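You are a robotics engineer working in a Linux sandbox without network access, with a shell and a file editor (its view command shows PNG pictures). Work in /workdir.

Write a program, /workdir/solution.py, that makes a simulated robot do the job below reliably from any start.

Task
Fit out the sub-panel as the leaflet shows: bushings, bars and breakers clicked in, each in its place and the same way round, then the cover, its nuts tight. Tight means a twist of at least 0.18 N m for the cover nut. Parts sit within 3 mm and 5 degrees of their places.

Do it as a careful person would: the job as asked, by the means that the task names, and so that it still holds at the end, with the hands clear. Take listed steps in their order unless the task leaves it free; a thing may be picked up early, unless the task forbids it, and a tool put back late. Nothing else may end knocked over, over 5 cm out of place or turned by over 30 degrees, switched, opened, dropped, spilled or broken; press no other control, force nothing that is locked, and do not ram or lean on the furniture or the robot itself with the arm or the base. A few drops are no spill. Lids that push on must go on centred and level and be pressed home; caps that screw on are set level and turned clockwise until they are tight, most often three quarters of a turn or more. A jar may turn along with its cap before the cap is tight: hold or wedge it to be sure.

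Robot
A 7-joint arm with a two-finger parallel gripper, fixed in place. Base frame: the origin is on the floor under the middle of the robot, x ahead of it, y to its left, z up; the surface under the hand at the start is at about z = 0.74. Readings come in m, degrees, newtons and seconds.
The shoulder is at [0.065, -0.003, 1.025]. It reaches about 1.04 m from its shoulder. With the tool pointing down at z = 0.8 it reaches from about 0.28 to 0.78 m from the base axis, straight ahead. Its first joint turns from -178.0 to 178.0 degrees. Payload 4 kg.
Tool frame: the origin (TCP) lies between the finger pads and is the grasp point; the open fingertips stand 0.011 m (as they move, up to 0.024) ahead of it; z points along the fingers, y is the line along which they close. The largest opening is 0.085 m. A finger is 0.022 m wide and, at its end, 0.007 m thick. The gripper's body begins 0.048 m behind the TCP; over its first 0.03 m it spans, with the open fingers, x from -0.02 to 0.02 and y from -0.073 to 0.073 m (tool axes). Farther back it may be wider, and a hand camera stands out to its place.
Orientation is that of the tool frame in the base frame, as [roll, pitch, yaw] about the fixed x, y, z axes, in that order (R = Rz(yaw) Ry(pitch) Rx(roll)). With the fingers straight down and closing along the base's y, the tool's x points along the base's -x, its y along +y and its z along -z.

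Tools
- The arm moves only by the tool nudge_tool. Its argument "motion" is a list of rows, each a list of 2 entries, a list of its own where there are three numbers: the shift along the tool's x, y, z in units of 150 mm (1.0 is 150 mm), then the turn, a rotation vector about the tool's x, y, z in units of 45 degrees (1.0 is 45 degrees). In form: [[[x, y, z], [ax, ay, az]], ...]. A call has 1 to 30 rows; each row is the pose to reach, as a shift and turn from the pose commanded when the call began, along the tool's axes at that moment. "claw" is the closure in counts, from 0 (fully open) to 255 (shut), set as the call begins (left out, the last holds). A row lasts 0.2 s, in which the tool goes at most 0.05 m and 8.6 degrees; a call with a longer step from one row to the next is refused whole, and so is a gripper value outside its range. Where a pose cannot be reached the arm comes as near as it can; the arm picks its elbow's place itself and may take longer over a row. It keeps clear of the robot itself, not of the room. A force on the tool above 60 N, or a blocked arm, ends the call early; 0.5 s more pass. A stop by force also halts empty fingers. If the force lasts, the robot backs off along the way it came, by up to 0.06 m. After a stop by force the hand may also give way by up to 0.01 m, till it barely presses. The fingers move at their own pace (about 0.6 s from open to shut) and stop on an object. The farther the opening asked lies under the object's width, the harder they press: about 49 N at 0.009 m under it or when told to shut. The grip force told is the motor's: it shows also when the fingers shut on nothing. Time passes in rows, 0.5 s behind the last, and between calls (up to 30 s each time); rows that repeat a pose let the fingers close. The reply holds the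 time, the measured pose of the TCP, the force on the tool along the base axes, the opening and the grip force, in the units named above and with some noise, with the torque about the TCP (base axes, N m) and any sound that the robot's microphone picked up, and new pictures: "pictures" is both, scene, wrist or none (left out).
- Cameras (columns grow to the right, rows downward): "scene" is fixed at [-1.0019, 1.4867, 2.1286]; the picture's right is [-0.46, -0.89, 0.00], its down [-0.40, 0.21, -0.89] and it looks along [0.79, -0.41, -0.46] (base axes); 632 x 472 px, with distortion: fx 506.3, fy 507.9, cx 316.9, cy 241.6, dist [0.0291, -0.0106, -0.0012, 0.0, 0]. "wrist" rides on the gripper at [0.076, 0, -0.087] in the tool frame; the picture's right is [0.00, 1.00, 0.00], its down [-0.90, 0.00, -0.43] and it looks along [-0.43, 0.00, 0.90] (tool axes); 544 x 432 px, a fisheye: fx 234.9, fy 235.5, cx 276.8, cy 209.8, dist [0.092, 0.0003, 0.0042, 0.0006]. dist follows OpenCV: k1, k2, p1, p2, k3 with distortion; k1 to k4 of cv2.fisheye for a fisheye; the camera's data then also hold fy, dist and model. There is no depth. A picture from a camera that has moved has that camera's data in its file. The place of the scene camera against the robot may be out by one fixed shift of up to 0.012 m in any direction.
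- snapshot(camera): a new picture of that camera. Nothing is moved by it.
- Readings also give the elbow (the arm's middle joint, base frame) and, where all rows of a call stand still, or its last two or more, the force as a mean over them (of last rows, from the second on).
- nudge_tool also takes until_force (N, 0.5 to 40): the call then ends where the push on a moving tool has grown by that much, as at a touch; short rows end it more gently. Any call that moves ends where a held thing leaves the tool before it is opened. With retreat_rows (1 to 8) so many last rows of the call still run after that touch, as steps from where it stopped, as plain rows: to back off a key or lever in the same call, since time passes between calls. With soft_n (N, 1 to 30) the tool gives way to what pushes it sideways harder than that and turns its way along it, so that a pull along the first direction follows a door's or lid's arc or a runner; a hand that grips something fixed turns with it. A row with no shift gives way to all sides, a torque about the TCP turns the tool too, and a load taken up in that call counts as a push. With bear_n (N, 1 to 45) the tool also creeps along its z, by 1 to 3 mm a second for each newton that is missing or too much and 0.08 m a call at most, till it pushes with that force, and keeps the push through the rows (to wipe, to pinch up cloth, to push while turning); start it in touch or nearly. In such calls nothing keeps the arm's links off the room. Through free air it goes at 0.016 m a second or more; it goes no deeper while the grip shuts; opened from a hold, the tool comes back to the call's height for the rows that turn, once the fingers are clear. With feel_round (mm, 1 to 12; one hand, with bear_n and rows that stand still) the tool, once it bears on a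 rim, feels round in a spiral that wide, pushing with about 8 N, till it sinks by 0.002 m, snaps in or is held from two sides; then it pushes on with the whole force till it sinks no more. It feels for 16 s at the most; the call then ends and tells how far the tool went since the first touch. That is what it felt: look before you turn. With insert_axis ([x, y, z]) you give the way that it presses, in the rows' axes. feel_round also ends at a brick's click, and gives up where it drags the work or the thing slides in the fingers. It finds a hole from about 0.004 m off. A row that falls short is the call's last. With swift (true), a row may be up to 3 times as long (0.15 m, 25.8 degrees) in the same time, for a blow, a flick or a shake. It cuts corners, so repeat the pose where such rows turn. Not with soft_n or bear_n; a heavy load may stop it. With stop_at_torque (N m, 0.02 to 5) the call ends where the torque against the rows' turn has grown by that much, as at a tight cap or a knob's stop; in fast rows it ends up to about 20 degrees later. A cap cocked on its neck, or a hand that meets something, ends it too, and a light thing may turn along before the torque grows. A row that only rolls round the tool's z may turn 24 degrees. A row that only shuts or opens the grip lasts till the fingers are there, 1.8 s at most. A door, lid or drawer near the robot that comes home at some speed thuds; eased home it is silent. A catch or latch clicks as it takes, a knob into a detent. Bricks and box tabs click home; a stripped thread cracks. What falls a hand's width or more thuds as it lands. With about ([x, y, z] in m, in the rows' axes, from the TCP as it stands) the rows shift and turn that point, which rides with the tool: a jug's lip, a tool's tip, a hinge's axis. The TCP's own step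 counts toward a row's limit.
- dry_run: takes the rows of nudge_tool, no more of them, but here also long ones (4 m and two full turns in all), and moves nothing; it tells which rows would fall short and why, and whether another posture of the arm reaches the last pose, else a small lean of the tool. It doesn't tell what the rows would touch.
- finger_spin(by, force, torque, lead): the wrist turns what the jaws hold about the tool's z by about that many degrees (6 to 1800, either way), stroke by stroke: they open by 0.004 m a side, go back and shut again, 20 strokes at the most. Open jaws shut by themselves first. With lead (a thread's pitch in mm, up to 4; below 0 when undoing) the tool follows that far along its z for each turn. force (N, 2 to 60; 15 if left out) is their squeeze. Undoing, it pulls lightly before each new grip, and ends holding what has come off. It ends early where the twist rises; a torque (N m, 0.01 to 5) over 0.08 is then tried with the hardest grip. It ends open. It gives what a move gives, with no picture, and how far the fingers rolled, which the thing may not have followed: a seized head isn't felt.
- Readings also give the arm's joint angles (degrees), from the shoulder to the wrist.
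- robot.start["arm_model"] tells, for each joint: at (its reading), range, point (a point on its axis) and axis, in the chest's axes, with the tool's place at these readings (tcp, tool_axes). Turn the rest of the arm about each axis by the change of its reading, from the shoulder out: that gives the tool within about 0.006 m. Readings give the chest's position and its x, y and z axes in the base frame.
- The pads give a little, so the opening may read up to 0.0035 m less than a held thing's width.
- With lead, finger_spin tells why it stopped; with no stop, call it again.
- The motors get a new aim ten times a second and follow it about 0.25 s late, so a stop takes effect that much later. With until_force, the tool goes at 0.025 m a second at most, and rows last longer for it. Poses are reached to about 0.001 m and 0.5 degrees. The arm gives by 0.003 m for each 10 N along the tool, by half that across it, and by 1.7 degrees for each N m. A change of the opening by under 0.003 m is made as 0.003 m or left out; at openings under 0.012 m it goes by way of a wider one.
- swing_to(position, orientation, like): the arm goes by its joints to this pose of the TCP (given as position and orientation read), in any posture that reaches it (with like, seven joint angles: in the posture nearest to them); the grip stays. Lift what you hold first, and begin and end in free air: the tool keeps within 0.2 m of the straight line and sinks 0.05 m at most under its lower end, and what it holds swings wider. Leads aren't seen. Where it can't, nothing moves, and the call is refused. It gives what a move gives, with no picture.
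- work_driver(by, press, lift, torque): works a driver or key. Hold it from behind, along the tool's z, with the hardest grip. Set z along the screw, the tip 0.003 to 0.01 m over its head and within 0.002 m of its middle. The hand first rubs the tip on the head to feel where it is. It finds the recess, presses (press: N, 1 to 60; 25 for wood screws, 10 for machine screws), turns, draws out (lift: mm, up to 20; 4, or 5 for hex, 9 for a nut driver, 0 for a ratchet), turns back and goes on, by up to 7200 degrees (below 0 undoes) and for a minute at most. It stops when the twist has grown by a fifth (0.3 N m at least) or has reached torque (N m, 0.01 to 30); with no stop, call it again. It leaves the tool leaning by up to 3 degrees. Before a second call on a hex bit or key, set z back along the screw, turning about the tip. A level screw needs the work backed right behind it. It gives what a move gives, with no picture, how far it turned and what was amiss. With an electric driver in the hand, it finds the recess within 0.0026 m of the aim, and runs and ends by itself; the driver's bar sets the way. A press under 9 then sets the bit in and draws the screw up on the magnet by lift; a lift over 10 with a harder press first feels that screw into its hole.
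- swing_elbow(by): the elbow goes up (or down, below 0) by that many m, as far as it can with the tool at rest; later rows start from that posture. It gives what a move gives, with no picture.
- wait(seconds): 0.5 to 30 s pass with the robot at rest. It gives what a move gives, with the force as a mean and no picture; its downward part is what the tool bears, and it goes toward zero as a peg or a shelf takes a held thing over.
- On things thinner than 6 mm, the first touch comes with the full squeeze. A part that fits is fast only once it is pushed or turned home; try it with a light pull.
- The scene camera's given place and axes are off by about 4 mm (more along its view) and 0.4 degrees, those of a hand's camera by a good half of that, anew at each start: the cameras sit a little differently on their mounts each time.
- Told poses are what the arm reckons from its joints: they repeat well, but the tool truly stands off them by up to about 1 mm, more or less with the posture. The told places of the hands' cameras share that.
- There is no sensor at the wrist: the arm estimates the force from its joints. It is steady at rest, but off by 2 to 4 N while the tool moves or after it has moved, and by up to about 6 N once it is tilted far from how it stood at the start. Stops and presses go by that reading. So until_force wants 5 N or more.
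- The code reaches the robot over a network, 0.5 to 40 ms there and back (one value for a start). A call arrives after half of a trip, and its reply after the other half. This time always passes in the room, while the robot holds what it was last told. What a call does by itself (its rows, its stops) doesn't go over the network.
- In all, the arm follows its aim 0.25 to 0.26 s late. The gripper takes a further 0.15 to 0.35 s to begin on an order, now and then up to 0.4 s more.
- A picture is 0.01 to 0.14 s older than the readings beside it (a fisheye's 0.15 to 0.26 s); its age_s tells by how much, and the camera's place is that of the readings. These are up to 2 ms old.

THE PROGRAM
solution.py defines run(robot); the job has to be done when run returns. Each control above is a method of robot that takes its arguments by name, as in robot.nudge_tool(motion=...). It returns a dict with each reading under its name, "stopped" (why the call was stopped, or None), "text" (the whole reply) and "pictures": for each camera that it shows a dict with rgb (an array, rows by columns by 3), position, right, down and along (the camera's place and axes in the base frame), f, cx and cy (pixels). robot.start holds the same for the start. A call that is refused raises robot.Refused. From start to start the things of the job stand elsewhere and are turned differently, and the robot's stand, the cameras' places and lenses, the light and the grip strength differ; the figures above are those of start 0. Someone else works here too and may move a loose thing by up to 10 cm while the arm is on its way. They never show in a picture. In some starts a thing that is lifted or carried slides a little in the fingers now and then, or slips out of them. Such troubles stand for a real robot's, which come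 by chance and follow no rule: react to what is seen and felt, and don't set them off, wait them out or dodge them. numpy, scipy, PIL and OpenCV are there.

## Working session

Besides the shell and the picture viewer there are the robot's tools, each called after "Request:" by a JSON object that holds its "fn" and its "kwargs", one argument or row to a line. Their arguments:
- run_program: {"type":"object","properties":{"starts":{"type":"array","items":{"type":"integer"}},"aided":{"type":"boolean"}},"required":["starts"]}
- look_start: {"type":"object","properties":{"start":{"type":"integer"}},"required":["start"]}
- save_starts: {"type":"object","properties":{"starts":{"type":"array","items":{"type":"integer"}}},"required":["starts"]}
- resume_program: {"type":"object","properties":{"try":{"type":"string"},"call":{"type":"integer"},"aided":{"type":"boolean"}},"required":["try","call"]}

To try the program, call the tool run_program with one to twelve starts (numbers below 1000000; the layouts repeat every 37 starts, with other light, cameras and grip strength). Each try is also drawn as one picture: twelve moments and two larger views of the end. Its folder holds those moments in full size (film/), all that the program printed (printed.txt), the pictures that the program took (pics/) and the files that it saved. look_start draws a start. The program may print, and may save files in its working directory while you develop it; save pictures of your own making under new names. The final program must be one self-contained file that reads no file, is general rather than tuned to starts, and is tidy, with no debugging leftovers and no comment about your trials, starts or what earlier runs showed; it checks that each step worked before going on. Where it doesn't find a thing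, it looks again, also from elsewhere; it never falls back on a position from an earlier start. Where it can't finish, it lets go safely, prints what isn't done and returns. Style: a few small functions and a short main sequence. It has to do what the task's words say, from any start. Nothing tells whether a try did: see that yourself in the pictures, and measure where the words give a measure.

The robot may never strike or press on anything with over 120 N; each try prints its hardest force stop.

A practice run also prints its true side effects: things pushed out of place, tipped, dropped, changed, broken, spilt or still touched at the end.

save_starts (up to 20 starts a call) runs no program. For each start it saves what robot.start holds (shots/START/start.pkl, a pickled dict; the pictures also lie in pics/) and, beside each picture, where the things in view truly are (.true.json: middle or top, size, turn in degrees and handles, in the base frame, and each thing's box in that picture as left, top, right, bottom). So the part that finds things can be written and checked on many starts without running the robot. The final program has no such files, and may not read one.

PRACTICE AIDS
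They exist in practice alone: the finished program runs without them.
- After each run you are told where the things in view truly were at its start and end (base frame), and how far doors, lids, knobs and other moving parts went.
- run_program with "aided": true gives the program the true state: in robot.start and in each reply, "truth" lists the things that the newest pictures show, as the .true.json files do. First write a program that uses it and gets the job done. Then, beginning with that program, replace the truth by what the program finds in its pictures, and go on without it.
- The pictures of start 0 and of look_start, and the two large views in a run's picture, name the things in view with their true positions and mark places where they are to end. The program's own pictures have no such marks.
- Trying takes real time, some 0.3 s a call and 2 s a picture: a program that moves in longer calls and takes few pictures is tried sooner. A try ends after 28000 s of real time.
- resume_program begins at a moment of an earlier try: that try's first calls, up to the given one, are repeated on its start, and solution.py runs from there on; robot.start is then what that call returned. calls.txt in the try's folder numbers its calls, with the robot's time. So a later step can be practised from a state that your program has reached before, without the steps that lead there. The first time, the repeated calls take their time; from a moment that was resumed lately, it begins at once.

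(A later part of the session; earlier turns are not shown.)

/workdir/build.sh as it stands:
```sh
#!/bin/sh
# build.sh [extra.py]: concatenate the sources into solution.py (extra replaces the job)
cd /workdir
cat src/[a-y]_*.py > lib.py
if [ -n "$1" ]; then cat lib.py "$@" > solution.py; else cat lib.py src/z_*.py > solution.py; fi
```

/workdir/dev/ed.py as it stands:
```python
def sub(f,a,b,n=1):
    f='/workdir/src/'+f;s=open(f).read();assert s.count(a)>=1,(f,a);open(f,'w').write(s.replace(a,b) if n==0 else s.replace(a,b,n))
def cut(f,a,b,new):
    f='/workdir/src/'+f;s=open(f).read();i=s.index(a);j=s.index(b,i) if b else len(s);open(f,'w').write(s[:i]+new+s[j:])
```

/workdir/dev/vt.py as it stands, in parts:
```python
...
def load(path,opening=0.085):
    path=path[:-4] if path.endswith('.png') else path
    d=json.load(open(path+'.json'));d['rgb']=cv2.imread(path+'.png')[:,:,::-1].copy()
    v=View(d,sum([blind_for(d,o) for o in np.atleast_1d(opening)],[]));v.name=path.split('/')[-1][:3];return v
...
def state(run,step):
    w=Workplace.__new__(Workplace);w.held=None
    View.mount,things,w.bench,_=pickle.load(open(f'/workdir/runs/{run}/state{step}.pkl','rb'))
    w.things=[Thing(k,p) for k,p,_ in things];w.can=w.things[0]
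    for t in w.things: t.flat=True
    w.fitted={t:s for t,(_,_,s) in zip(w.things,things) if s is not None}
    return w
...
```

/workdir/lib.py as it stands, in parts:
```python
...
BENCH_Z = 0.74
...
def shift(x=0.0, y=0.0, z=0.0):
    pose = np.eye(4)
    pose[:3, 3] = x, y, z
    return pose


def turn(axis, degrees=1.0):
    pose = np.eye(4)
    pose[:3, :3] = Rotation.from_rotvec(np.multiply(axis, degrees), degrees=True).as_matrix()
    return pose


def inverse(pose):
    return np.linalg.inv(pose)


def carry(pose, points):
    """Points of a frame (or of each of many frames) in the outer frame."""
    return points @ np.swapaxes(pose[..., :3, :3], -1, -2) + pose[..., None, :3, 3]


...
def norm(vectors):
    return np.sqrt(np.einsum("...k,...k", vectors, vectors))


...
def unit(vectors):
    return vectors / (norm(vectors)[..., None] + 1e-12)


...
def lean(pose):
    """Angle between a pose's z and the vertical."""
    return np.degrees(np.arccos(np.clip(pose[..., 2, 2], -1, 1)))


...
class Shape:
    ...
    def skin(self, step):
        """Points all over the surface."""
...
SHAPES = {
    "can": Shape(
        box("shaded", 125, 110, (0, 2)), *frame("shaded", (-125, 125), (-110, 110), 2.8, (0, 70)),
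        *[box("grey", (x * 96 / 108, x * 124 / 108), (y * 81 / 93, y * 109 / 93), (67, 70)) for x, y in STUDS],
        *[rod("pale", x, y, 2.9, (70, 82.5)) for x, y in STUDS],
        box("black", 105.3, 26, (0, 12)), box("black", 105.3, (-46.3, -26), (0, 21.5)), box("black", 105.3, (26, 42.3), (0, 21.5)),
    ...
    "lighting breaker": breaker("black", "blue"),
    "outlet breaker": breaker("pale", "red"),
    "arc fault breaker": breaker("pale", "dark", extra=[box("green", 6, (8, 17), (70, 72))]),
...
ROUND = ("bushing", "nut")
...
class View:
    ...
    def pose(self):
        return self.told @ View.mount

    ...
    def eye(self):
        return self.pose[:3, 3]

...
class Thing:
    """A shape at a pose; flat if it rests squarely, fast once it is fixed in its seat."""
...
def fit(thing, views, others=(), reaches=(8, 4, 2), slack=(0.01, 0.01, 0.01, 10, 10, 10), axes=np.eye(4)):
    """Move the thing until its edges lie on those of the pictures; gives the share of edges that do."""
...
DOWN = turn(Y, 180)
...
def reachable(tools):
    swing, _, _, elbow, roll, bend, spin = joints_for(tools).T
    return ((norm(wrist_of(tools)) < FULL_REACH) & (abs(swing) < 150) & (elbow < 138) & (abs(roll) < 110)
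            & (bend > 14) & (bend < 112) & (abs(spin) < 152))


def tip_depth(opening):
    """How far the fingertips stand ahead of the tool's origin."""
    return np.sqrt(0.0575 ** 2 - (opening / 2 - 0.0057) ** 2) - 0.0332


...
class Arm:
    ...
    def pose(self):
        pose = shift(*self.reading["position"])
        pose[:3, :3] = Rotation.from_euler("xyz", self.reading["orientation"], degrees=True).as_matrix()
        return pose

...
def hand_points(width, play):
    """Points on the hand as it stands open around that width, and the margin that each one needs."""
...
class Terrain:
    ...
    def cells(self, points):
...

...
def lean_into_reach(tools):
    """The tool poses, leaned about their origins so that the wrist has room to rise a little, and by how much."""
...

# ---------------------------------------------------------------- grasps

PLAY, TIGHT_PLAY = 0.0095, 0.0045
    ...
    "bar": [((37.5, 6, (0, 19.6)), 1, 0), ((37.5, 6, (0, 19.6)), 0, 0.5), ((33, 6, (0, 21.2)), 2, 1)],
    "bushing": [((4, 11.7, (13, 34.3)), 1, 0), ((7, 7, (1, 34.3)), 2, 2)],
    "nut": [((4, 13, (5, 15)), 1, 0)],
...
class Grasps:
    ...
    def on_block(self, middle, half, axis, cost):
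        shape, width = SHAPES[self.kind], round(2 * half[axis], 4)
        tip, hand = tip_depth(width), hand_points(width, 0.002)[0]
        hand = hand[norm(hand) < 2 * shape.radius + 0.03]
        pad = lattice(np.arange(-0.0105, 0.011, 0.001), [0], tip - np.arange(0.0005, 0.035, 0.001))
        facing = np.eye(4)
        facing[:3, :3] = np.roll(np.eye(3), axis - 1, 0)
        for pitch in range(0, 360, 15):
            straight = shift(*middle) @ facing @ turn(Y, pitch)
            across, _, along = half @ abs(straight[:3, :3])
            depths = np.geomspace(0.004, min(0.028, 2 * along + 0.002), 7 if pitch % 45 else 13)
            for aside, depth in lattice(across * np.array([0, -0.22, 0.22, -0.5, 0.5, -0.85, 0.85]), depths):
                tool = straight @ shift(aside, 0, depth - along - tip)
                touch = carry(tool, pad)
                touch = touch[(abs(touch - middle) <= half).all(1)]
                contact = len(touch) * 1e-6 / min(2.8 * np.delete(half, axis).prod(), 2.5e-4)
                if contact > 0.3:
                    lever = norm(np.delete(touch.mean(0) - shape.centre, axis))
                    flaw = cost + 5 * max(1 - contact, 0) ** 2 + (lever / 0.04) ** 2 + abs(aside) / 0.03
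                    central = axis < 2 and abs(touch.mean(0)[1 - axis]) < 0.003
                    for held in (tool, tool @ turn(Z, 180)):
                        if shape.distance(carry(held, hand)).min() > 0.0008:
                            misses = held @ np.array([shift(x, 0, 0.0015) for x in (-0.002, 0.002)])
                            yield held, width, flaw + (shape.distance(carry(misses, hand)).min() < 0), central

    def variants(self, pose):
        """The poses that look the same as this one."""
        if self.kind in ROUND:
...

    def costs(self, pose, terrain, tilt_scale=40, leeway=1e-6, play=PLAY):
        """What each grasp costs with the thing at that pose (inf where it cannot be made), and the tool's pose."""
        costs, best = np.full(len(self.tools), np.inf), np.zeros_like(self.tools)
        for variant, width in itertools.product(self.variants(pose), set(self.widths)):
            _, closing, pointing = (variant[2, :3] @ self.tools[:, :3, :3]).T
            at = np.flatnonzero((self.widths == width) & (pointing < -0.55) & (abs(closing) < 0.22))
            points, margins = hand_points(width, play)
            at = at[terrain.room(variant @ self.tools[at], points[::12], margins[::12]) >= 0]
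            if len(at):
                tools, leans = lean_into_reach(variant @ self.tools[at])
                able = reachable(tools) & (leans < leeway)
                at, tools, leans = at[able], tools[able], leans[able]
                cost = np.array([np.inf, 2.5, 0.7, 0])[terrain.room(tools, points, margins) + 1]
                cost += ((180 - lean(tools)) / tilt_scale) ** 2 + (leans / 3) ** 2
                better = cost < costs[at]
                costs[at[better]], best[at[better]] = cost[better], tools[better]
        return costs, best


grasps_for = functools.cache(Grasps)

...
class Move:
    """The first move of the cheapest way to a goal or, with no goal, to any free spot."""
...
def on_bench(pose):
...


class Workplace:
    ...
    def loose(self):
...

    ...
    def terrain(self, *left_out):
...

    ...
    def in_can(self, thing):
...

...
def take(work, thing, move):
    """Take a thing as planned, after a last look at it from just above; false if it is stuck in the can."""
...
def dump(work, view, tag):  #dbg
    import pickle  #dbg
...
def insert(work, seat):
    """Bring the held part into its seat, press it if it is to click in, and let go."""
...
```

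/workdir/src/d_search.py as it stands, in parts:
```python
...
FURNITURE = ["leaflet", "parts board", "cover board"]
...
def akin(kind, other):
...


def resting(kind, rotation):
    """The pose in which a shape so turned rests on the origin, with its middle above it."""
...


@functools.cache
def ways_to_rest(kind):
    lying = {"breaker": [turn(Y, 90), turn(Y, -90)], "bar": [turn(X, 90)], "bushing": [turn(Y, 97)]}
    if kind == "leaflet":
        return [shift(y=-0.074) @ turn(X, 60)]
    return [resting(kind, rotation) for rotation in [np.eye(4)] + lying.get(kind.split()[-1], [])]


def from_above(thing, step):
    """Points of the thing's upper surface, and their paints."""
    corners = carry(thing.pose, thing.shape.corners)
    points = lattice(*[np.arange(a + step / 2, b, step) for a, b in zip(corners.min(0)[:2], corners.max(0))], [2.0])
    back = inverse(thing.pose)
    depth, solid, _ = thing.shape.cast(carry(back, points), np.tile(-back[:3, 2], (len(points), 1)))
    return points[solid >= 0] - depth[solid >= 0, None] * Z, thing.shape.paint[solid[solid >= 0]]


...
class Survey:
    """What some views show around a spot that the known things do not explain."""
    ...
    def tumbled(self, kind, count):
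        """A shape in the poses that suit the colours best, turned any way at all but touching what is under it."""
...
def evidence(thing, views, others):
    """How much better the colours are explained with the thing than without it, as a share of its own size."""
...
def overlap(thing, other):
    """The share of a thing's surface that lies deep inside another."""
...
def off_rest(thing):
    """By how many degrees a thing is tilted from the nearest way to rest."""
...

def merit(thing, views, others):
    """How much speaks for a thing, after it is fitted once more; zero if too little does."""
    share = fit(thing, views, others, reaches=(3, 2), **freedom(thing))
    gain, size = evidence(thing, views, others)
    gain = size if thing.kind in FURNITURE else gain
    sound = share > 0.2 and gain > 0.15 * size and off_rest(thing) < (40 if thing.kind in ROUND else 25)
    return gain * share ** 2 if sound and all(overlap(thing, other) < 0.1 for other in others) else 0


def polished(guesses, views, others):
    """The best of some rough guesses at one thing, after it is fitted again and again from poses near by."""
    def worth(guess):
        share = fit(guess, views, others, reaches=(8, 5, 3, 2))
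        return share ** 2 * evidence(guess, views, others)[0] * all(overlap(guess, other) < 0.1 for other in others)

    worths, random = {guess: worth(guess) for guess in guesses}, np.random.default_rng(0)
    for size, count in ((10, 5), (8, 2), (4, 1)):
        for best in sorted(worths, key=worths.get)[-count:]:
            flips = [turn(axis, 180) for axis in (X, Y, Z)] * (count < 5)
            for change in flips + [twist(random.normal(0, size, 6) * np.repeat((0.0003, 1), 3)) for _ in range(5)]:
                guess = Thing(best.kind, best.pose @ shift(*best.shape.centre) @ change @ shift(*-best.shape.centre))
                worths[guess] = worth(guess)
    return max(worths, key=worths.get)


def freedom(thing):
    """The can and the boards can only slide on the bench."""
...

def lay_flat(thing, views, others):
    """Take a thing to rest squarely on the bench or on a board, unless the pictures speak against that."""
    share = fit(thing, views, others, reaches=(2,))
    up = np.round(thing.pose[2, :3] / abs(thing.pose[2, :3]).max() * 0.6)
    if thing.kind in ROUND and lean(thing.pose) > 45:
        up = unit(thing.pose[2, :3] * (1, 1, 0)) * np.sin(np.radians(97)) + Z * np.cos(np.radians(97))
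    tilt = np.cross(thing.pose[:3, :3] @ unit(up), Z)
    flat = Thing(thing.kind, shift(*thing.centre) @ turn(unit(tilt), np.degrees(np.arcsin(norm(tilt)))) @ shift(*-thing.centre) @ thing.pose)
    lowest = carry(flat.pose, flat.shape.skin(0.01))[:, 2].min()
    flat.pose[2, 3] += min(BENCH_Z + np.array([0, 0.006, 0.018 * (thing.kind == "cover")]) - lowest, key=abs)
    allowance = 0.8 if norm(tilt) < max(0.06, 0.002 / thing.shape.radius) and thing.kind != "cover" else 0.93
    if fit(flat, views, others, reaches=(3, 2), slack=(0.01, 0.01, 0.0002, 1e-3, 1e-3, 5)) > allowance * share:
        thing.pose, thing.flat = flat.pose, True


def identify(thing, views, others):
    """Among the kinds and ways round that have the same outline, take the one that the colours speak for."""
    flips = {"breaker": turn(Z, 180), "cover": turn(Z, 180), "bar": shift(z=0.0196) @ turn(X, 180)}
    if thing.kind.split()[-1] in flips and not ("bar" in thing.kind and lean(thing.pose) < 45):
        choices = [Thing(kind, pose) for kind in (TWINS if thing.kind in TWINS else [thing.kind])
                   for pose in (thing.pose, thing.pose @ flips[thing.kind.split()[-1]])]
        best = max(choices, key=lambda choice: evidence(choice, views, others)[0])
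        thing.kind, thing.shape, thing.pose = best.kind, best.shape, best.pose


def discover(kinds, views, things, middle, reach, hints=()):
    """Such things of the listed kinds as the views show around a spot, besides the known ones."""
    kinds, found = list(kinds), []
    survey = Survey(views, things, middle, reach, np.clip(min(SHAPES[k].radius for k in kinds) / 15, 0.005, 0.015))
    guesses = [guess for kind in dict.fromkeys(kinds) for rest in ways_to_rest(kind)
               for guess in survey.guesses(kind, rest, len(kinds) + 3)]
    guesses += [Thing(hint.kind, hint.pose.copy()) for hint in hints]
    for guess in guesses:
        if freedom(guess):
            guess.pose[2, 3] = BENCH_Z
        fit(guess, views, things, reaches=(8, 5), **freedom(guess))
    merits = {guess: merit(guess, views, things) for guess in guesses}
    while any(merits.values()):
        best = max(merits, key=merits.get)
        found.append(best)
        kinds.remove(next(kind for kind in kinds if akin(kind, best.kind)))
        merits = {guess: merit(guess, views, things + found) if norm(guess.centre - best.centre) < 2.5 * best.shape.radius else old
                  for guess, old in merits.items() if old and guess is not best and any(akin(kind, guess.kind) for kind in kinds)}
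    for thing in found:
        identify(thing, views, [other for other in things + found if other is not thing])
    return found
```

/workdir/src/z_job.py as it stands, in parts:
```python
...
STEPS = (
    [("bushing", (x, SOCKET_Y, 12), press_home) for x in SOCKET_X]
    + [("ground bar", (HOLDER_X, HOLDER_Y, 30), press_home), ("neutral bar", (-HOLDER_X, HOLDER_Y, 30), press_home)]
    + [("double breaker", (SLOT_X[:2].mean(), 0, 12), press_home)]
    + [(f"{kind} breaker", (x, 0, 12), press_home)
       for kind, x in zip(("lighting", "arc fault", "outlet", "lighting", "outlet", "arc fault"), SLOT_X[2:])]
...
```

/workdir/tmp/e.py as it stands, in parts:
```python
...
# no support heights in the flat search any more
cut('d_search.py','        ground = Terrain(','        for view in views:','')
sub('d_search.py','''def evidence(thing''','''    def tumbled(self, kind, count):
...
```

```bash
cd /workdir && python3 - <<'E'
import sys;sys.path.insert(0,'dev')
from ed import *
# ---- search
cut('d_search.py','@functools.cache\ndef ways_to_rest','def from_above','''@functools.cache
def ways_to_rest(kind, rare=False):
    """Upright first, then lying; and, if asked for, the ways that only a fall brings about."""
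    if kind == "leaflet":
        return [shift(y=-0.074) @ turn(X, 60)]
    lying = {"breaker": [turn(Y, 90), turn(Y, -90)], "bar": [turn(X, 90)], "bushing": [turn(Y, 97)]}
    fallen = {"breaker": [turn(X, 90), turn(X, -90)], "bushing": [turn(Y, 180)], "nut": [turn(Y, 90), turn(Y, 180)]}
    sort = kind.split()[-1]
    return [resting(kind, rotation) for rotation in [np.eye(4)] + lying.get(sort, []) + fallen.get(sort, []) * rare]


''')
cut('d_search.py','def merit(','def polished','''def merit(thing, views, others, any_way):
    """How much speaks for a thing, after it is fitted once more; zero if too little does."""
    share = fit(thing, views, others, reaches=(3, 2), **freedom(thing))
    gain, size = evidence(thing, views, others)
    gain = size if thing.kind in FURNITURE else gain
    sound = share > 0.2 and gain > 0.15 * size and off_rest(thing) < (40 if thing.kind in ROUND else 25)
    sound |= any_way and share > 0.27 and gain > 0.06 * size
    return gain * share ** 2 if sound and all(overlap(thing, other) < 0.1 for other in others) else 0


''')
cut('d_search.py','def lay_flat','def identify','''def lay_flat(thing, views, others):
    """Take a thing to rest squarely on the bench or on a board, unless the pictures speak against that."""
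    share = fit(thing, views, others, reaches=(2,))
    up = np.eye(3)[abs(thing.pose[2, :3]).argmax()] * np.sign(thing.pose[2, :3])
    if thing.kind in ROUND:
        rest = min(ways_to_rest(thing.kind, True), key=lambda rest: abs(lean(rest) - lean(thing.pose)))
        up = unit(thing.pose[2, :3] * (1, 1, 0)) * norm(rest[2, :2]) + Z * rest[2, 2]
    tilt = np.cross(thing.pose[:3, :3] @ unit(up), Z)
    flat = Thing(thing.kind, shift(*thing.centre) @ turn(unit(tilt), np.degrees(np.arcsin(norm(tilt)))) @ shift(*-thing.centre) @ thing.pose)
    lowest = carry(flat.pose, flat.shape.skin(0.01))[:, 2].min()
    rise = min(BENCH_Z + np.array([0, 0.006, 0.018 * (thing.kind == "cover")]) - lowest, key=abs)
    flat.pose[2, 3] += rise
    allowance = 0.8 if norm(tilt) < max(0.06, 0.002 / thing.shape.radius) and thing.kind != "cover" else 0.93
    if norm(tilt) < 0.35 and abs(rise) < 0.005:
        if fit(flat, views, others, reaches=(3, 2), slack=(0.01, 0.01, 0.0002, 1e-3, 1e-3, 5)) > allowance * share:
            thing.pose, thing.flat = flat.pose, True


''')
cut('d_search.py','def discover',None,'''def discover(kinds, views, things, middle, reach, hints=(), fallen=None):
    """Such things of the listed kinds as the views show around a spot, besides the known ones.

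    Hints are likely poses. The kind named as fallen is also looked for in any pose at all, near the spot.
    """
    kinds, found = list(kinds), []
    survey = Survey(views, things, middle, reach, np.clip(min(SHAPES[k].radius for k in kinds) / 15, 0.005, 0.015))
    hints = [Thing(hint.kind, hint.pose.copy()) for hint in hints]
    guesses = hints + [guess for kind in dict.fromkeys(kinds) for rest in ways_to_rest(kind)
                       for guess in survey.guesses(kind, rest, len(kinds) + 3)]
    for guess in guesses:
        if freedom(guess):
            guess.pose[2, 3] = BENCH_Z
        fit(guess, views, things, reaches=(8, 5), **freedom(guess))
    if fallen:
        near = Survey(views, things, middle, min(reach, 0.2), np.clip(SHAPES[fallen].radius / 11, 0.004, 0.012))
        hints.append(polished(near.tumbled(fallen, 20) + [Thing(hint.kind, hint.pose) for hint in hints], views, things))
        guesses.append(hints[-1])
    merits = {guess: merit(guess, views, things, guess in hints) for guess in guesses}
    while any(merits.values()):
        best = max(merits, key=merits.get)
        found.append(best)
        kinds.remove(next(kind for kind in kinds if akin(kind, best.kind)))
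        merits = {guess: merit(guess, views, things + found, guess in hints) if norm(guess.centre - best.centre) < 2.5 * best.shape.radius else old
                  for guess, old in merits.items() if old and guess is not best and any(akin(kind, guess.kind) for kind in kinds)}
    for thing in found:
        identify(thing, views, [other for other in things + found if other is not thing])
    return found
''')
E
cat > dev/g1.py <<'E'
# sample resting poses of dropped parts and see how many can be taken
from vt import *
KINDS=['bushing']*3+['ground bar','neutral bar','double breaker']+[k+' breaker' for k in ("lighting", "arc fault", "outlet", "lighting", "outlet", "arc fault")]+['cover']+['nut']*4
exec(open('/workdir/src/z_job.py').read().split('def clear_around')[0])
def settle_pose(kind,T,xy,rng):
    S=SHAPES[kind];P=S.skin(.003)-S.centre
    if len(P)>1500: P=P[rng.choice(len(P),1500,replace=False)]
    R=Rotation.random(random_state=rng) if rng.random()<.6 else Rotation.from_rotvec(rng.normal(0,.3,3))*Rotation.from_rotvec([0,0,rng.uniform(0,6.3)])
    def h(R,xy):
        Q=R.apply(P);Q[:,:2]+=xy;return (T.heights.take(T.cells(Q))-Q[:,2]).max()
    z=h(R,xy);bad=0
    for i in range(4000):
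        R2=Rotation.from_rotvec(rng.normal(0,.035 if bad<150 else .01,3))*R;xy2=xy+rng.normal(0,.001,2);z2=h(R2,xy2)
        if z2<z-2e-5-.15*norm(xy2-xy)*(rng.random()<.5): R,xy,z,bad=R2,xy2,z2,0
        else: bad+=1
        if bad>300: break
    return Thing(kind,shift(*xy,z)@turn(R.as_rotvec(degrees=True))@shift(*-S.centre))
def scene(run,step):
    w=state(run,step);kind=STEPS[step][0]
    t=[t for t in w.loose() if t.kind==kind][0];w.things.remove(t);return w,kind
RUNS=['020_start0','020_start3','020_start4','020_start6','020_start7','020_start8']
if __name__=='__main__':
    out=[];rng=np.random.default_rng(1)
    for run in RUNS:
        for step in (0,1,2,3,4,5,6,8,10,11):
            w,kind=scene(run,step);T=w.terrain()
            for k in range(3):
                xy=carry(w.can.pose,np.array([[rng.uniform(-.125,.125),rng.uniform(-.11,.11) if step>2 else rng.uniform(-.11,0),0]]))[0,:2]
                t=settle_pose(kind,T,xy,rng);out.append((run,step,t.pose))
    pickle.dump(out,open('/workdir/tmp/drops.pkl','wb'))
E
./build.sh; time python3 dev/g1.py
```

```text
Traceback (most recent call last):
  File "/workdir/dev/g1.py", line 26, in <module>
    w,kind=scene(run,step);T=w.terrain()
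           ~~~~~^^^^^^^^^^
  File "/workdir/dev/g1.py", line 20, in scene
    t=[t for t in w.loose() if t.kind==kind][0];w.things.remove(t);return w,kind
      ~~~~~~~~~~~~~~~~~~~~~~~~~~~~~~~~~~~~~~^^^
IndexError: list index out of range

real	0m13.311s
user	0m20.080s
sys	0m0.148s
```

```bash
cd /workdir && sed -i 's/    t=\[t for t in w.loose() if t.kind==kind\]\[0\];w.things.remove(t);return w,kind/    [w.things.remove(t) for t in [t for t in w.loose() if t.kind==kind][:1]];return w,kind/' dev/g1.py && cat > dev/g2.py <<'E'
from g1 import *
D=pickle.load(open('/workdir/tmp/drops.pkl','rb'));part=int(sys.argv[1]);res=[]
for i,(run,step,pose) in enumerate(D):
    if i%2!=part: continue
    w,kind=scene(run,step);t=Thing(kind,pose);T=w.terrain();t0=time.time()
    m=Move(t,on_bench(w.can.pose)@shift(*np.divide(STEPS[step][1],1000)),T)
    g=grasps_for(kind);any_=np.isfinite(g.costs(t.pose,T,leeway=14,play=TIGHT_PLAY)[0]).sum()
    res.append((i,kind,w.in_can(t),m.cost,any_,time.time()-t0))
pickle.dump(res,open(f'/workdir/tmp/g2_{part}.pkl','wb'))
E
cat > dev/g3.py <<'E'
from g1 import *
D=pickle.load(open('/workdir/tmp/drops.pkl','rb'));R=sorted(sum([pickle.load(open(f'/workdir/tmp/g2_{p}.pkl','rb')) for p in (0,1)],[]))
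for sort in ('bushing','bar','breaker'):
    r=[x for x in R if x[1].endswith(sort)];print(sort,len(r),'in can',sum(x[2] for x in r),'planned',sum(np.isfinite(x[3]) for x in r),'graspable',sum(x[4]>0 for x in r),'time',np.round(np.percentile([x[5] for x in r],[50,100]),1))
for i,kind,inc,c,a,_ in R:
    if not np.isfinite(c):
        w,_=scene(*D[i][:2]);t=Thing(kind,inverse(w.can.pose)@D[i][2]);print(i,kind[:12],D[i][1],(t.centre*1000).round(),t.pose[2,:3].round(2),a)
E
cat dev/par.sh; export OMP_NUM_THREADS=1 OPENBLAS_NUM_THREADS=1; time python3 dev/g1.py; (python3 dev/g2.py 0 & python3 dev/g2.py 1; wait); python3 dev/g3.py
```

```text
#!/bin/sh
# par.sh script starts...: run on two cores
export OMP_NUM_THREADS=1 OPENBLAS_NUM_THREADS=1
s=$1; shift; A=""; B=""; k=0
for x in "$@"; do if [ $((k%2)) = 0 ]; then A="$A $x"; else B="$B $x"; fi; k=$((k+1)); done
python3 $s $A > tmp/o1 2>&1 & python3 $s $B > tmp/o2 2>&1; wait; sort -n -s tmp/o1 tmp/o2
bushing 54 in can 52 planned 32 graspable 35 time [0.9 8. ]
bar 36 in can 32 planned 15 graspable 23 time [1.1 4.6]
breaker 90 in can 83 planned 68 graspable 71 time [1.3 6. ]
6 bushing 2 [-32. -91.  23.] [-0.54  0.7  -0.47] 0
9 ground bar 3 [-2. 64. 41.] [-0.23 -0.47 -0.85] 0
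10 ground bar 3 [43. 88. 63.] [ 0.7   0.63 -0.34] 0
13 neutral bar 4 [104.  44.  26.] [ 0.48 -0.88  0.  ] 0
14 neutral bar 4 [-38. -71.  23.] [-0.3  -0.32 -0.9 ] 0
22 outlet break 8 [-81. -78.  76.] [ 0.72  0.65 -0.23] 0
27 arc fault br 11 [-37. -74.  83.] [ 0.37 -0.75  0.55] 0
28 arc fault br 11 [24. 74. 69.] [-0.91  0.25 -0.32] 0
29 arc fault br 11 [-30. -74.  80.] [-0.42  0.81  0.4 ] 0
36 bushing 2 [-29. -71.  16.] [ 0.37  0.92 -0.12] 0
38 bushing 2 [-107.  -62.   19.] [ 0. -0.  1.] 0
41 ground bar 3 [109. -41.  25.] [ 0.    0.85 -0.52] 0
43 neutral bar 4 [-85.  14.  41.] [ 0.54  0.2  -0.82] 282
44 neutral bar 4 [ 29. -68.  20.] [-0.33 -0.95  0.  ] 30
47 double break 5 [-11.  -0.  64.] [ 0.39 -0.33  0.86] 0
50 lighting bre 6 [-12. -90.  79.] [-0.33 -0.42 -0.85] 0
54 outlet break 10 [-19.  83.  73.] [ 0.92 -0.27  0.28] 0
56 outlet break 10 [84. 56. 64.] [-0.78  0.49  0.38] 0
58 arc fault br 11 [ 57. -70.  66.] [-0.93 -0.24 -0.26] 0
63 bushing 1 [ 25. -33.  35.] [ 0.93 -0.34 -0.12] 1720
66 bushing 2 [-92. -65.  19.] [ 0. -0.  1.] 0
67 bushing 2 [ 93. -64.  16.] [-0.91 -0.4  -0.12] 0
69 ground bar 3 [-16. -93.  38.] [-0.73  0.45  0.51] 0
70 ground bar 3 [ 47. -54.  30.] [-0.23  0.59  0.77] 0
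71 ground bar 3 [91. 69. 42.] [ 0.06 -1.    0.07] 0
74 neutral bar 4 [  72. -137.    6.] [ 0. -1. -0.] 4
82 outlet break 8 [-149.   39.   46.] [-0.43 -0.32 -0.85] 0
83 outlet break 8 [-10.  44.  76.] [-0.64  0.7  -0.33] 0
84 outlet break 10 [-120.   77.  112.] [0.32 0.66 0.67] 0
90 bushing 0 [-86. -64.  24.] [ 0.43  0.8  -0.41] 0
91 bushing 0 [ 79. -91.  37.] [-0.02  0.31 -0.95] 0
92 bushing 0 [-94.  -8.  32.] [ 0.55 -0.8   0.24] 52
93 bushing 1 [ 76. -92.  31.] [ 0.24 -0.93  0.29] 0
94 bushing 1 [ 30. -81.  19.] [ 0. -0. -1.] 0
95 bushing 1 [-81. -92.  52.] [0.04 0.2  0.98] 0
98 bushing 2 [-92. -62.  19.] [-0.  0.  1.] 0
100 ground bar 3 [-90. -75.  28.] [-0.41 -0.22  0.88] 0
103 neutral bar 4 [-84.  77.  44.] [ 0.48  0.69 -0.54] 0
104 neutral bar 4 [-22.  78.  44.] [-0.01 -0.95 -0.3 ] 58
110 lighting bre 6 [ 41. -61.  55.] [-0.22 -0.93  0.29] 0
111 outlet break 8 [122.  63.  97.] [-0.04 -0.77 -0.64] 596
116 outlet break 10 [ 83. -57.  62.] [-0.77 -0.49  0.42] 0
118 arc fault br 11 [-78.  78.  89.] [ 0.01 -1.    0.06] 620
120 bushing 0 [-90. -61.  19.] [ 0. -0. -1.] 0
121 bushing 0 [-30. -86.  20.] [-0.8   0.39 -0.46] 0
123 bushing 1 [ 40. -15.  32.] [ 0.63 -0.77  0.13] 2262
124 bushing 1 [102. -63.  16.] [ 0.26  0.96 -0.12] 0
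126 bushing 2 [-103.  -61.   29.] [ 0.5  -0.76  0.4 ] 0
129 ground bar 3 [64. 14. 29.] [-0.1  -0.96  0.26] 0
133 neutral bar 4 [-91. -12.  29.] [-0.18 -0.86  0.48] 16
134 neutral bar 4 [-64.  29.  59.] [ 1.  0. -0.] 1068
141 outlet break 8 [-59. -84.  71.] [ 0.87 -0.35  0.35] 0
142 outlet break 8 [-81.  76.  76.] [0.88 0.36 0.31] 0
145 outlet break 10 [ 27. -69.  69.] [-0.34 -0.8  -0.5 ] 0
146 outlet break 10 [-110.  -76.  105.] [-0.2  -0.54 -0.82] 386
147 arc fault br 11 [-11.  59.  69.] [0.91 0.23 0.33] 0
151 bushing 0 [ 87. -61.  19.] [ 0.  0. -1.] 0
156 bushing 2 [ 74. -92.  32.] [-0.82  0.33 -0.46] 0
157 bushing 2 [-80. -92.  58.] [0.37 0.05 0.93] 0
158 bushing 2 [-32. -91.  19.] [-0.  0.  1.] 0
159 ground bar 3 [  77. -128.    6.] [-0. -1.  0.] 0
160 ground bar 3 [-88.  45.  31.] [-0.35  0.24  0.9 ] 0
161 ground bar 3 [ 37. -87.  37.] [-0.85  0.53 -0.  ] 196
164 neutral bar 4 [-85.  29.  28.] [ 0. -1. -0.] 86
172 outlet break 8 [66. 36. 49.] [ 0.87 -0.45  0.22] 0
real	0m16.223s
user	0m16.091s
sys	0m0.108s
```

```bash
cd /workdir && python3 - <<'E'
import sys;sys.path.insert(0,'dev')
from ed import *
cut('f_plan.py','    def costs(','grasps_for = ','''    def costs(self, pose, terrain, tilt_scale=40, leeway=1e-6, play=PLAY, slant=0.22):
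        """What each grasp costs with the thing at that pose (inf where it cannot be made), and the tool's pose."""
        costs, best = np.full(len(self.tools), np.inf), np.zeros_like(self.tools)
        for variant, width in itertools.product(self.variants(pose), set(self.widths)):
            _, closing, pointing = (variant[2, :3] @ self.tools[:, :3, :3]).T
            at = np.flatnonzero((self.widths == width) & (pointing < -0.55) & (abs(closing) < slant))
            points, margins = hand_points(width, play)
            at = at[terrain.room(variant @ self.tools[at], points[::12], margins[::12]) >= 0]
            if len(at):
                tools, leans = lean_into_reach(variant @ self.tools[at])
                able = reachable(tools) & (leans < leeway)
                at, tools, leans = at[able], tools[able], leans[able]
                backs = (0, 0.015, 0.04) if abs(closing[at]).max(initial=0) > 0.15 else (0,)
                room = np.min([terrain.room(drawn_back(tools, back), points, margins) for back in backs], 0)
                cost = np.array([np.inf, 2.5, 0.7, 0])[room + 1] + 4 * closing[at] ** 2
                cost += ((180 - lean(tools)) / tilt_scale) ** 2 + (leans / 3) ** 2
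                better = cost < costs[at]
                costs[at[better]], best[at[better]] = cost[better], tools[better]
        return costs, best


''')
sub('f_plan.py','''# ---------------------------------------------------------------- grasps
''','''def drawn_back(tools, distance):
    """The tool poses, moved up as steeply as the pads can slide off what is between them."""
    drawn = tools.copy()
    drawn[..., :3, 3] += distance * unit(Z - tools[..., 2, 1, None] * tools[..., :3, 1])
    return drawn


# ---------------------------------------------------------------- grasps
''')
E
./build.sh
cat > dev/g4.py <<'E'
from g1 import *
import lib,re
D=pickle.load(open('/workdir/tmp/drops.pkl','rb'));SC=[]
for run,step,pose in D:
    w,kind=scene(run,step);SC.append((kind,pose,w.terrain()))
    if len(SC)>1 and D[len(SC)-2][:2]==(run,step): SC[-1]=(kind,pose,SC[-2][2])
src=open('/workdir/lib.py').read()
def trial(name,subs,**kw):
    s=src
    for a,b in subs: assert a in s,a; s=s.replace(a,b)
    G={};exec(s,G);ok=Counter();n=Counter();t0=time.time();bad=[]
    for i,(kind,pose,T) in enumerate(SC):
        k=dict(leeway=14,play=TIGHT_PLAY,slant=.7);k.update(kw)
        good=np.isfinite(G['grasps_for'](kind).costs(pose,T,**k)[0]).any();ok[kind.split()[-1]]+=int(good);n[kind.split()[-1]]+=1
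        if not good: bad.append(i)
    print(name,{k:f'{ok[k]}/{n[k]}' for k in n},[len(G['grasps_for'](k).tools) for k in ('bushing','ground bar','outlet breaker')],round(time.time()-t0),flush=True);return bad
if __name__=='__main__':
  if sys.argv[1]=='0':
    trial('base',[],slant=.22);trial('slant .7',[]);trial('slant .82',[],slant=.82);trial('play 2',[],play=.002)
  else:
    trial('pointing .35',[('pointing < -0.55','pointing < -0.35')],slant=.85)
    trial('contact .1',[('contact > 0.3','contact > 0.1'),('[0, -0.22, 0.22, -0.5, 0.5, -0.85, 0.85]','[0, -0.22, 0.22, -0.5, 0.5, -0.85, 0.85, -1.1,1.1]')])
    trial('holds',[('((7, 7, (1, 34.3)), 2, 2)]','((7, 7, (1, 34.3)), 2, 2), ((4, 9.7, (1, 9)), 1, 2), ((4, 14.3, (9, 13)), 1, 2)]')])
E
export OMP_NUM_THREADS=1 OPENBLAS_NUM_THREADS=1; python3 dev/g4.py 0; python3 dev/g4.py 1
```

```text
base {'bushing': '35/54', 'bar': '23/36', 'breaker': '71/90'} [3434, 5152, 5150] 30
slant .7 {'bushing': '35/54', 'bar': '30/36', 'breaker': '90/90'} [3434, 5152, 5150] 34
slant .82 {'bushing': '35/54', 'bar': '30/36', 'breaker': '90/90'} [3434, 5152, 5150] 34
play 2 {'bushing': '36/54', 'bar': '31/36', 'breaker': '90/90'} [3434, 5152, 5150] 33
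pointing .35 {'bushing': '35/54', 'bar': '30/36', 'breaker': '90/90'} [3434, 5152, 5150] 34
contact .1 {'bushing': '35/54', 'bar': '33/36', 'breaker': '90/90'} [5500, 8296, 9510] 53
holds {'bushing': '40/54', 'bar': '30/36', 'breaker': '90/90'} [6682, 5152, 5150] 39
```

```bash
cd /workdir && cat >> src/f_plan.py <<'E'


def pinch(thing, terrain):
    """Any pinch at all that gets a thing out of a tight spot, and its width; the thing may turn in it."""
    random, best = np.random.default_rng(0), (np.inf, None, None)
    skin = carry(thing.pose, thing.shape.skin(max(thing.shape.radius / 20, 0.002))).astype(np.float32)
    for _ in range(60):
        turns = Rotation.from_rotvec(random.normal(0, 0.45, (500, 3)) * (1, 1, 0)) * Rotation.from_rotvec(random.uniform(0, 7, (500, 1)) * Z)
        tools = np.tile(np.eye(4), (500, 1, 1))
        tools[:, :3, :3], tools[:, :3, 3] = turns.as_matrix() @ DOWN[:3, :3], random.choice(skin, 500) + random.normal(0, 0.004, (500, 3))
        x, y, z = np.moveaxis(carry(inverse(tools).astype(np.float32), skin), -1, 0)
        spans = []
        for inset in (0.0025, -0.0015):
            held = (abs(x) < 0.011 - inset) & (z < -inset)
            spans.append([np.where(held, y, 1).min(1), np.where(held, y, -1).max(1)])
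        (low, high), (lowest, highest) = spans
        touches = [(abs(y - side[:, None]) < 0.001) & (abs(x) < 0.011) & (z < 0) for side in (low, high)]
        skew = np.hypot(*[np.subtract(*[(along * touch).sum(1) / (touch.sum(1) + 1e-9) for touch in touches]) for along in (x, z)])
        widths = np.ceil((highest - lowest) / 0.002) * 0.002
        sound = (high - low > widths - 0.005) & (skew < 0.35 * (high - low)) & (widths < 0.078) & (np.where(abs(x) < 0.02, z, 0).min(1) > -0.04)
        for width in set(widths[sound]):
            at = np.flatnonzero(sound & (widths == width))
            tried = tools[at] @ np.array([shift(0, middle, -tip_depth(width)) for middle in (highest + lowest)[at] / 2])
            room = np.min([terrain.room(drawn_back(tried, back), *hand_points(width, TIGHT_PLAY)) for back in (0, 0.015, 0.04)], 0)
            costs = np.where(reachable(tried) & (room >= 0), 3 * skew[at] / width + (180 - lean(tried)) / 60 - 0.3 * room, np.inf)
            best = min(best, (costs.min(), tried[costs.argmin()], width), key=lambda choice: choice[0])
    return best[1:]
E
./build.sh; cat > dev/g5.py <<'E'
from g4 import *
n=0
for i,(kind,pose,T) in enumerate(SC):
    if 'breaker' in kind or np.isfinite(grasps_for(kind).costs(pose,T,leeway=14,play=TIGHT_PLAY,slant=.7)[0]).any(): continue
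    t0=time.time();tool,w=pinch(Thing(kind,pose),T);W,_=scene(*D[i][:2]);t=Thing(kind,inverse(W.can.pose)@pose)
    print(i,kind,(t.centre*1000).round(),t.pose[2,:3].round(2),'->',None if tool is None else (round(w*1000),round(180-lean(tool))),'%.1f'%(time.time()-t0),flush=True)
E
export OMP_NUM_THREADS=1 OPENBLAS_NUM_THREADS=1; python3 dev/g5.py
```

```text
6 bushing [-32. -91.  23.] [-0.54  0.7  -0.47] -> None 2.1
13 neutral bar [104.  44.  26.] [ 0.48 -0.88  0.  ] -> (28, 11) 1.5
36 bushing [-29. -71.  16.] [ 0.37  0.92 -0.12] -> None 2.0
38 bushing [-107.  -62.   19.] [ 0. -0.  1.] -> None 2.0
41 ground bar [109. -41.  25.] [ 0.    0.85 -0.52] -> None 1.5
66 bushing [-92. -65.  19.] [ 0. -0.  1.] -> None 2.0
67 bushing [ 93. -64.  16.] [-0.91 -0.4  -0.12] -> None 2.1
69 ground bar [-16. -93.  38.] [-0.73  0.45  0.51] -> (16, 30) 1.5
71 ground bar [91. 69. 42.] [ 0.06 -1.    0.07] -> None 1.5
90 bushing [-86. -64.  24.] [ 0.43  0.8  -0.41] -> (28, 2) 2.1
91 bushing [ 79. -91.  37.] [-0.02  0.31 -0.95] -> (26, 14) 2.2
93 bushing [ 76. -92.  31.] [ 0.24 -0.93  0.29] -> None 2.1
94 bushing [ 30. -81.  19.] [ 0. -0. -1.] -> (20, 8) 2.1
95 bushing [-81. -92.  52.] [0.04 0.2  0.98] -> None 1.9
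98 bushing [-92. -62.  19.] [-0.  0.  1.] -> (24, 17) 1.9
100 ground bar [-90. -75.  28.] [-0.41 -0.22  0.88] -> None 1.4
120 bushing [-90. -61.  19.] [ 0. -0. -1.] -> (20, 2) 2.1
121 bushing [-30. -86.  20.] [-0.8   0.39 -0.46] -> (28, 5) 2.1
124 bushing [102. -63.  16.] [ 0.26  0.96 -0.12] -> None 2.1
126 bushing [-103.  -61.   29.] [ 0.5  -0.76  0.4 ] -> None 2.1
151 bushing [ 87. -61.  19.] [ 0.  0. -1.] -> (20, 6) 2.1
156 bushing [ 74. -92.  32.] [-0.82  0.33 -0.46] -> (20, 17) 2.1
157 bushing [-80. -92.  58.] [0.37 0.05 0.93] -> (24, 5) 2.0
158 bushing [-32. -91.  19.] [-0.  0.  1.] -> None 2.0
159 ground bar [  77. -128.    6.] [-0. -1.  0.] -> (76, 2) 1.5
```

```bash
cd /workdir && python3 - <<'E'
import sys;sys.path.insert(0,'dev')
from ed import *
sub('f_plan.py',"room = np.min([terrain.room(drawn_back(tried, back), *hand_points(width, TIGHT_PLAY)) for back in (0, 0.015, 0.04)], 0)",
"points, margins = hand_points(width, 0.002)\n            room = np.min([terrain.room(drawn_back(tried, back), points, margins // 2) for back in (0, 0.015, 0.04)], 0)")
sub('f_plan.py',"for _ in range(60):","for _ in range(200):")
E
./build.sh; export OMP_NUM_THREADS=1 OPENBLAS_NUM_THREADS=1; python3 dev/g5.py
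```

```text
6 bushing [-32. -91.  23.] [-0.54  0.7  -0.47] -> None 7.3
13 neutral bar [104.  44.  26.] [ 0.48 -0.88  0.  ] -> (28, 11) 5.1
36 bushing [-29. -71.  16.] [ 0.37  0.92 -0.12] -> None 6.9
38 bushing [-107.  -62.   19.] [ 0. -0.  1.] -> (24, 9) 6.7
41 ground bar [109. -41.  25.] [ 0.    0.85 -0.52] -> (16, 33) 5.9
66 bushing [-92. -65.  19.] [ 0. -0.  1.] -> (24, 11) 6.9
67 bushing [ 93. -64.  16.] [-0.91 -0.4  -0.12] -> None 7.1
69 ground bar [-16. -93.  38.] [-0.73  0.45  0.51] -> (18, 32) 5.1
71 ground bar [91. 69. 42.] [ 0.06 -1.    0.07] -> (76, 9) 5.0
90 bushing [-86. -64.  24.] [ 0.43  0.8  -0.41] -> (28, 3) 7.1
91 bushing [ 79. -91.  37.] [-0.02  0.31 -0.95] -> (28, 11) 6.7
93 bushing [ 76. -92.  31.] [ 0.24 -0.93  0.29] -> None 6.7
94 bushing [ 30. -81.  19.] [ 0. -0. -1.] -> (20, 2) 7.0
95 bushing [-81. -92.  52.] [0.04 0.2  0.98] -> (30, 8) 6.3
98 bushing [-92. -62.  19.] [-0.  0.  1.] -> (26, 8) 6.2
100 ground bar [-90. -75.  28.] [-0.41 -0.22  0.88] -> None 4.7
120 bushing [-90. -61.  19.] [ 0. -0. -1.] -> (20, 5) 6.8
121 bushing [-30. -86.  20.] [-0.8   0.39 -0.46] -> (28, 5) 6.9
124 bushing [102. -63.  16.] [ 0.26  0.96 -0.12] -> None 6.7
126 bushing [-103.  -61.   29.] [ 0.5  -0.76  0.4 ] -> None 6.5
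151 bushing [ 87. -61.  19.] [ 0.  0. -1.] -> (20, 2) 6.7
156 bushing [ 74. -92.  32.] [-0.82  0.33 -0.46] -> (20, 15) 6.5
157 bushing [-80. -92.  58.] [0.37 0.05 0.93] -> (30, 7) 6.2
158 bushing [-32. -91.  19.] [-0.  0.  1.] -> None 6.4
159 ground bar [  77. -128.    6.] [-0. -1.  0.] -> (76, 2) 4.8
```

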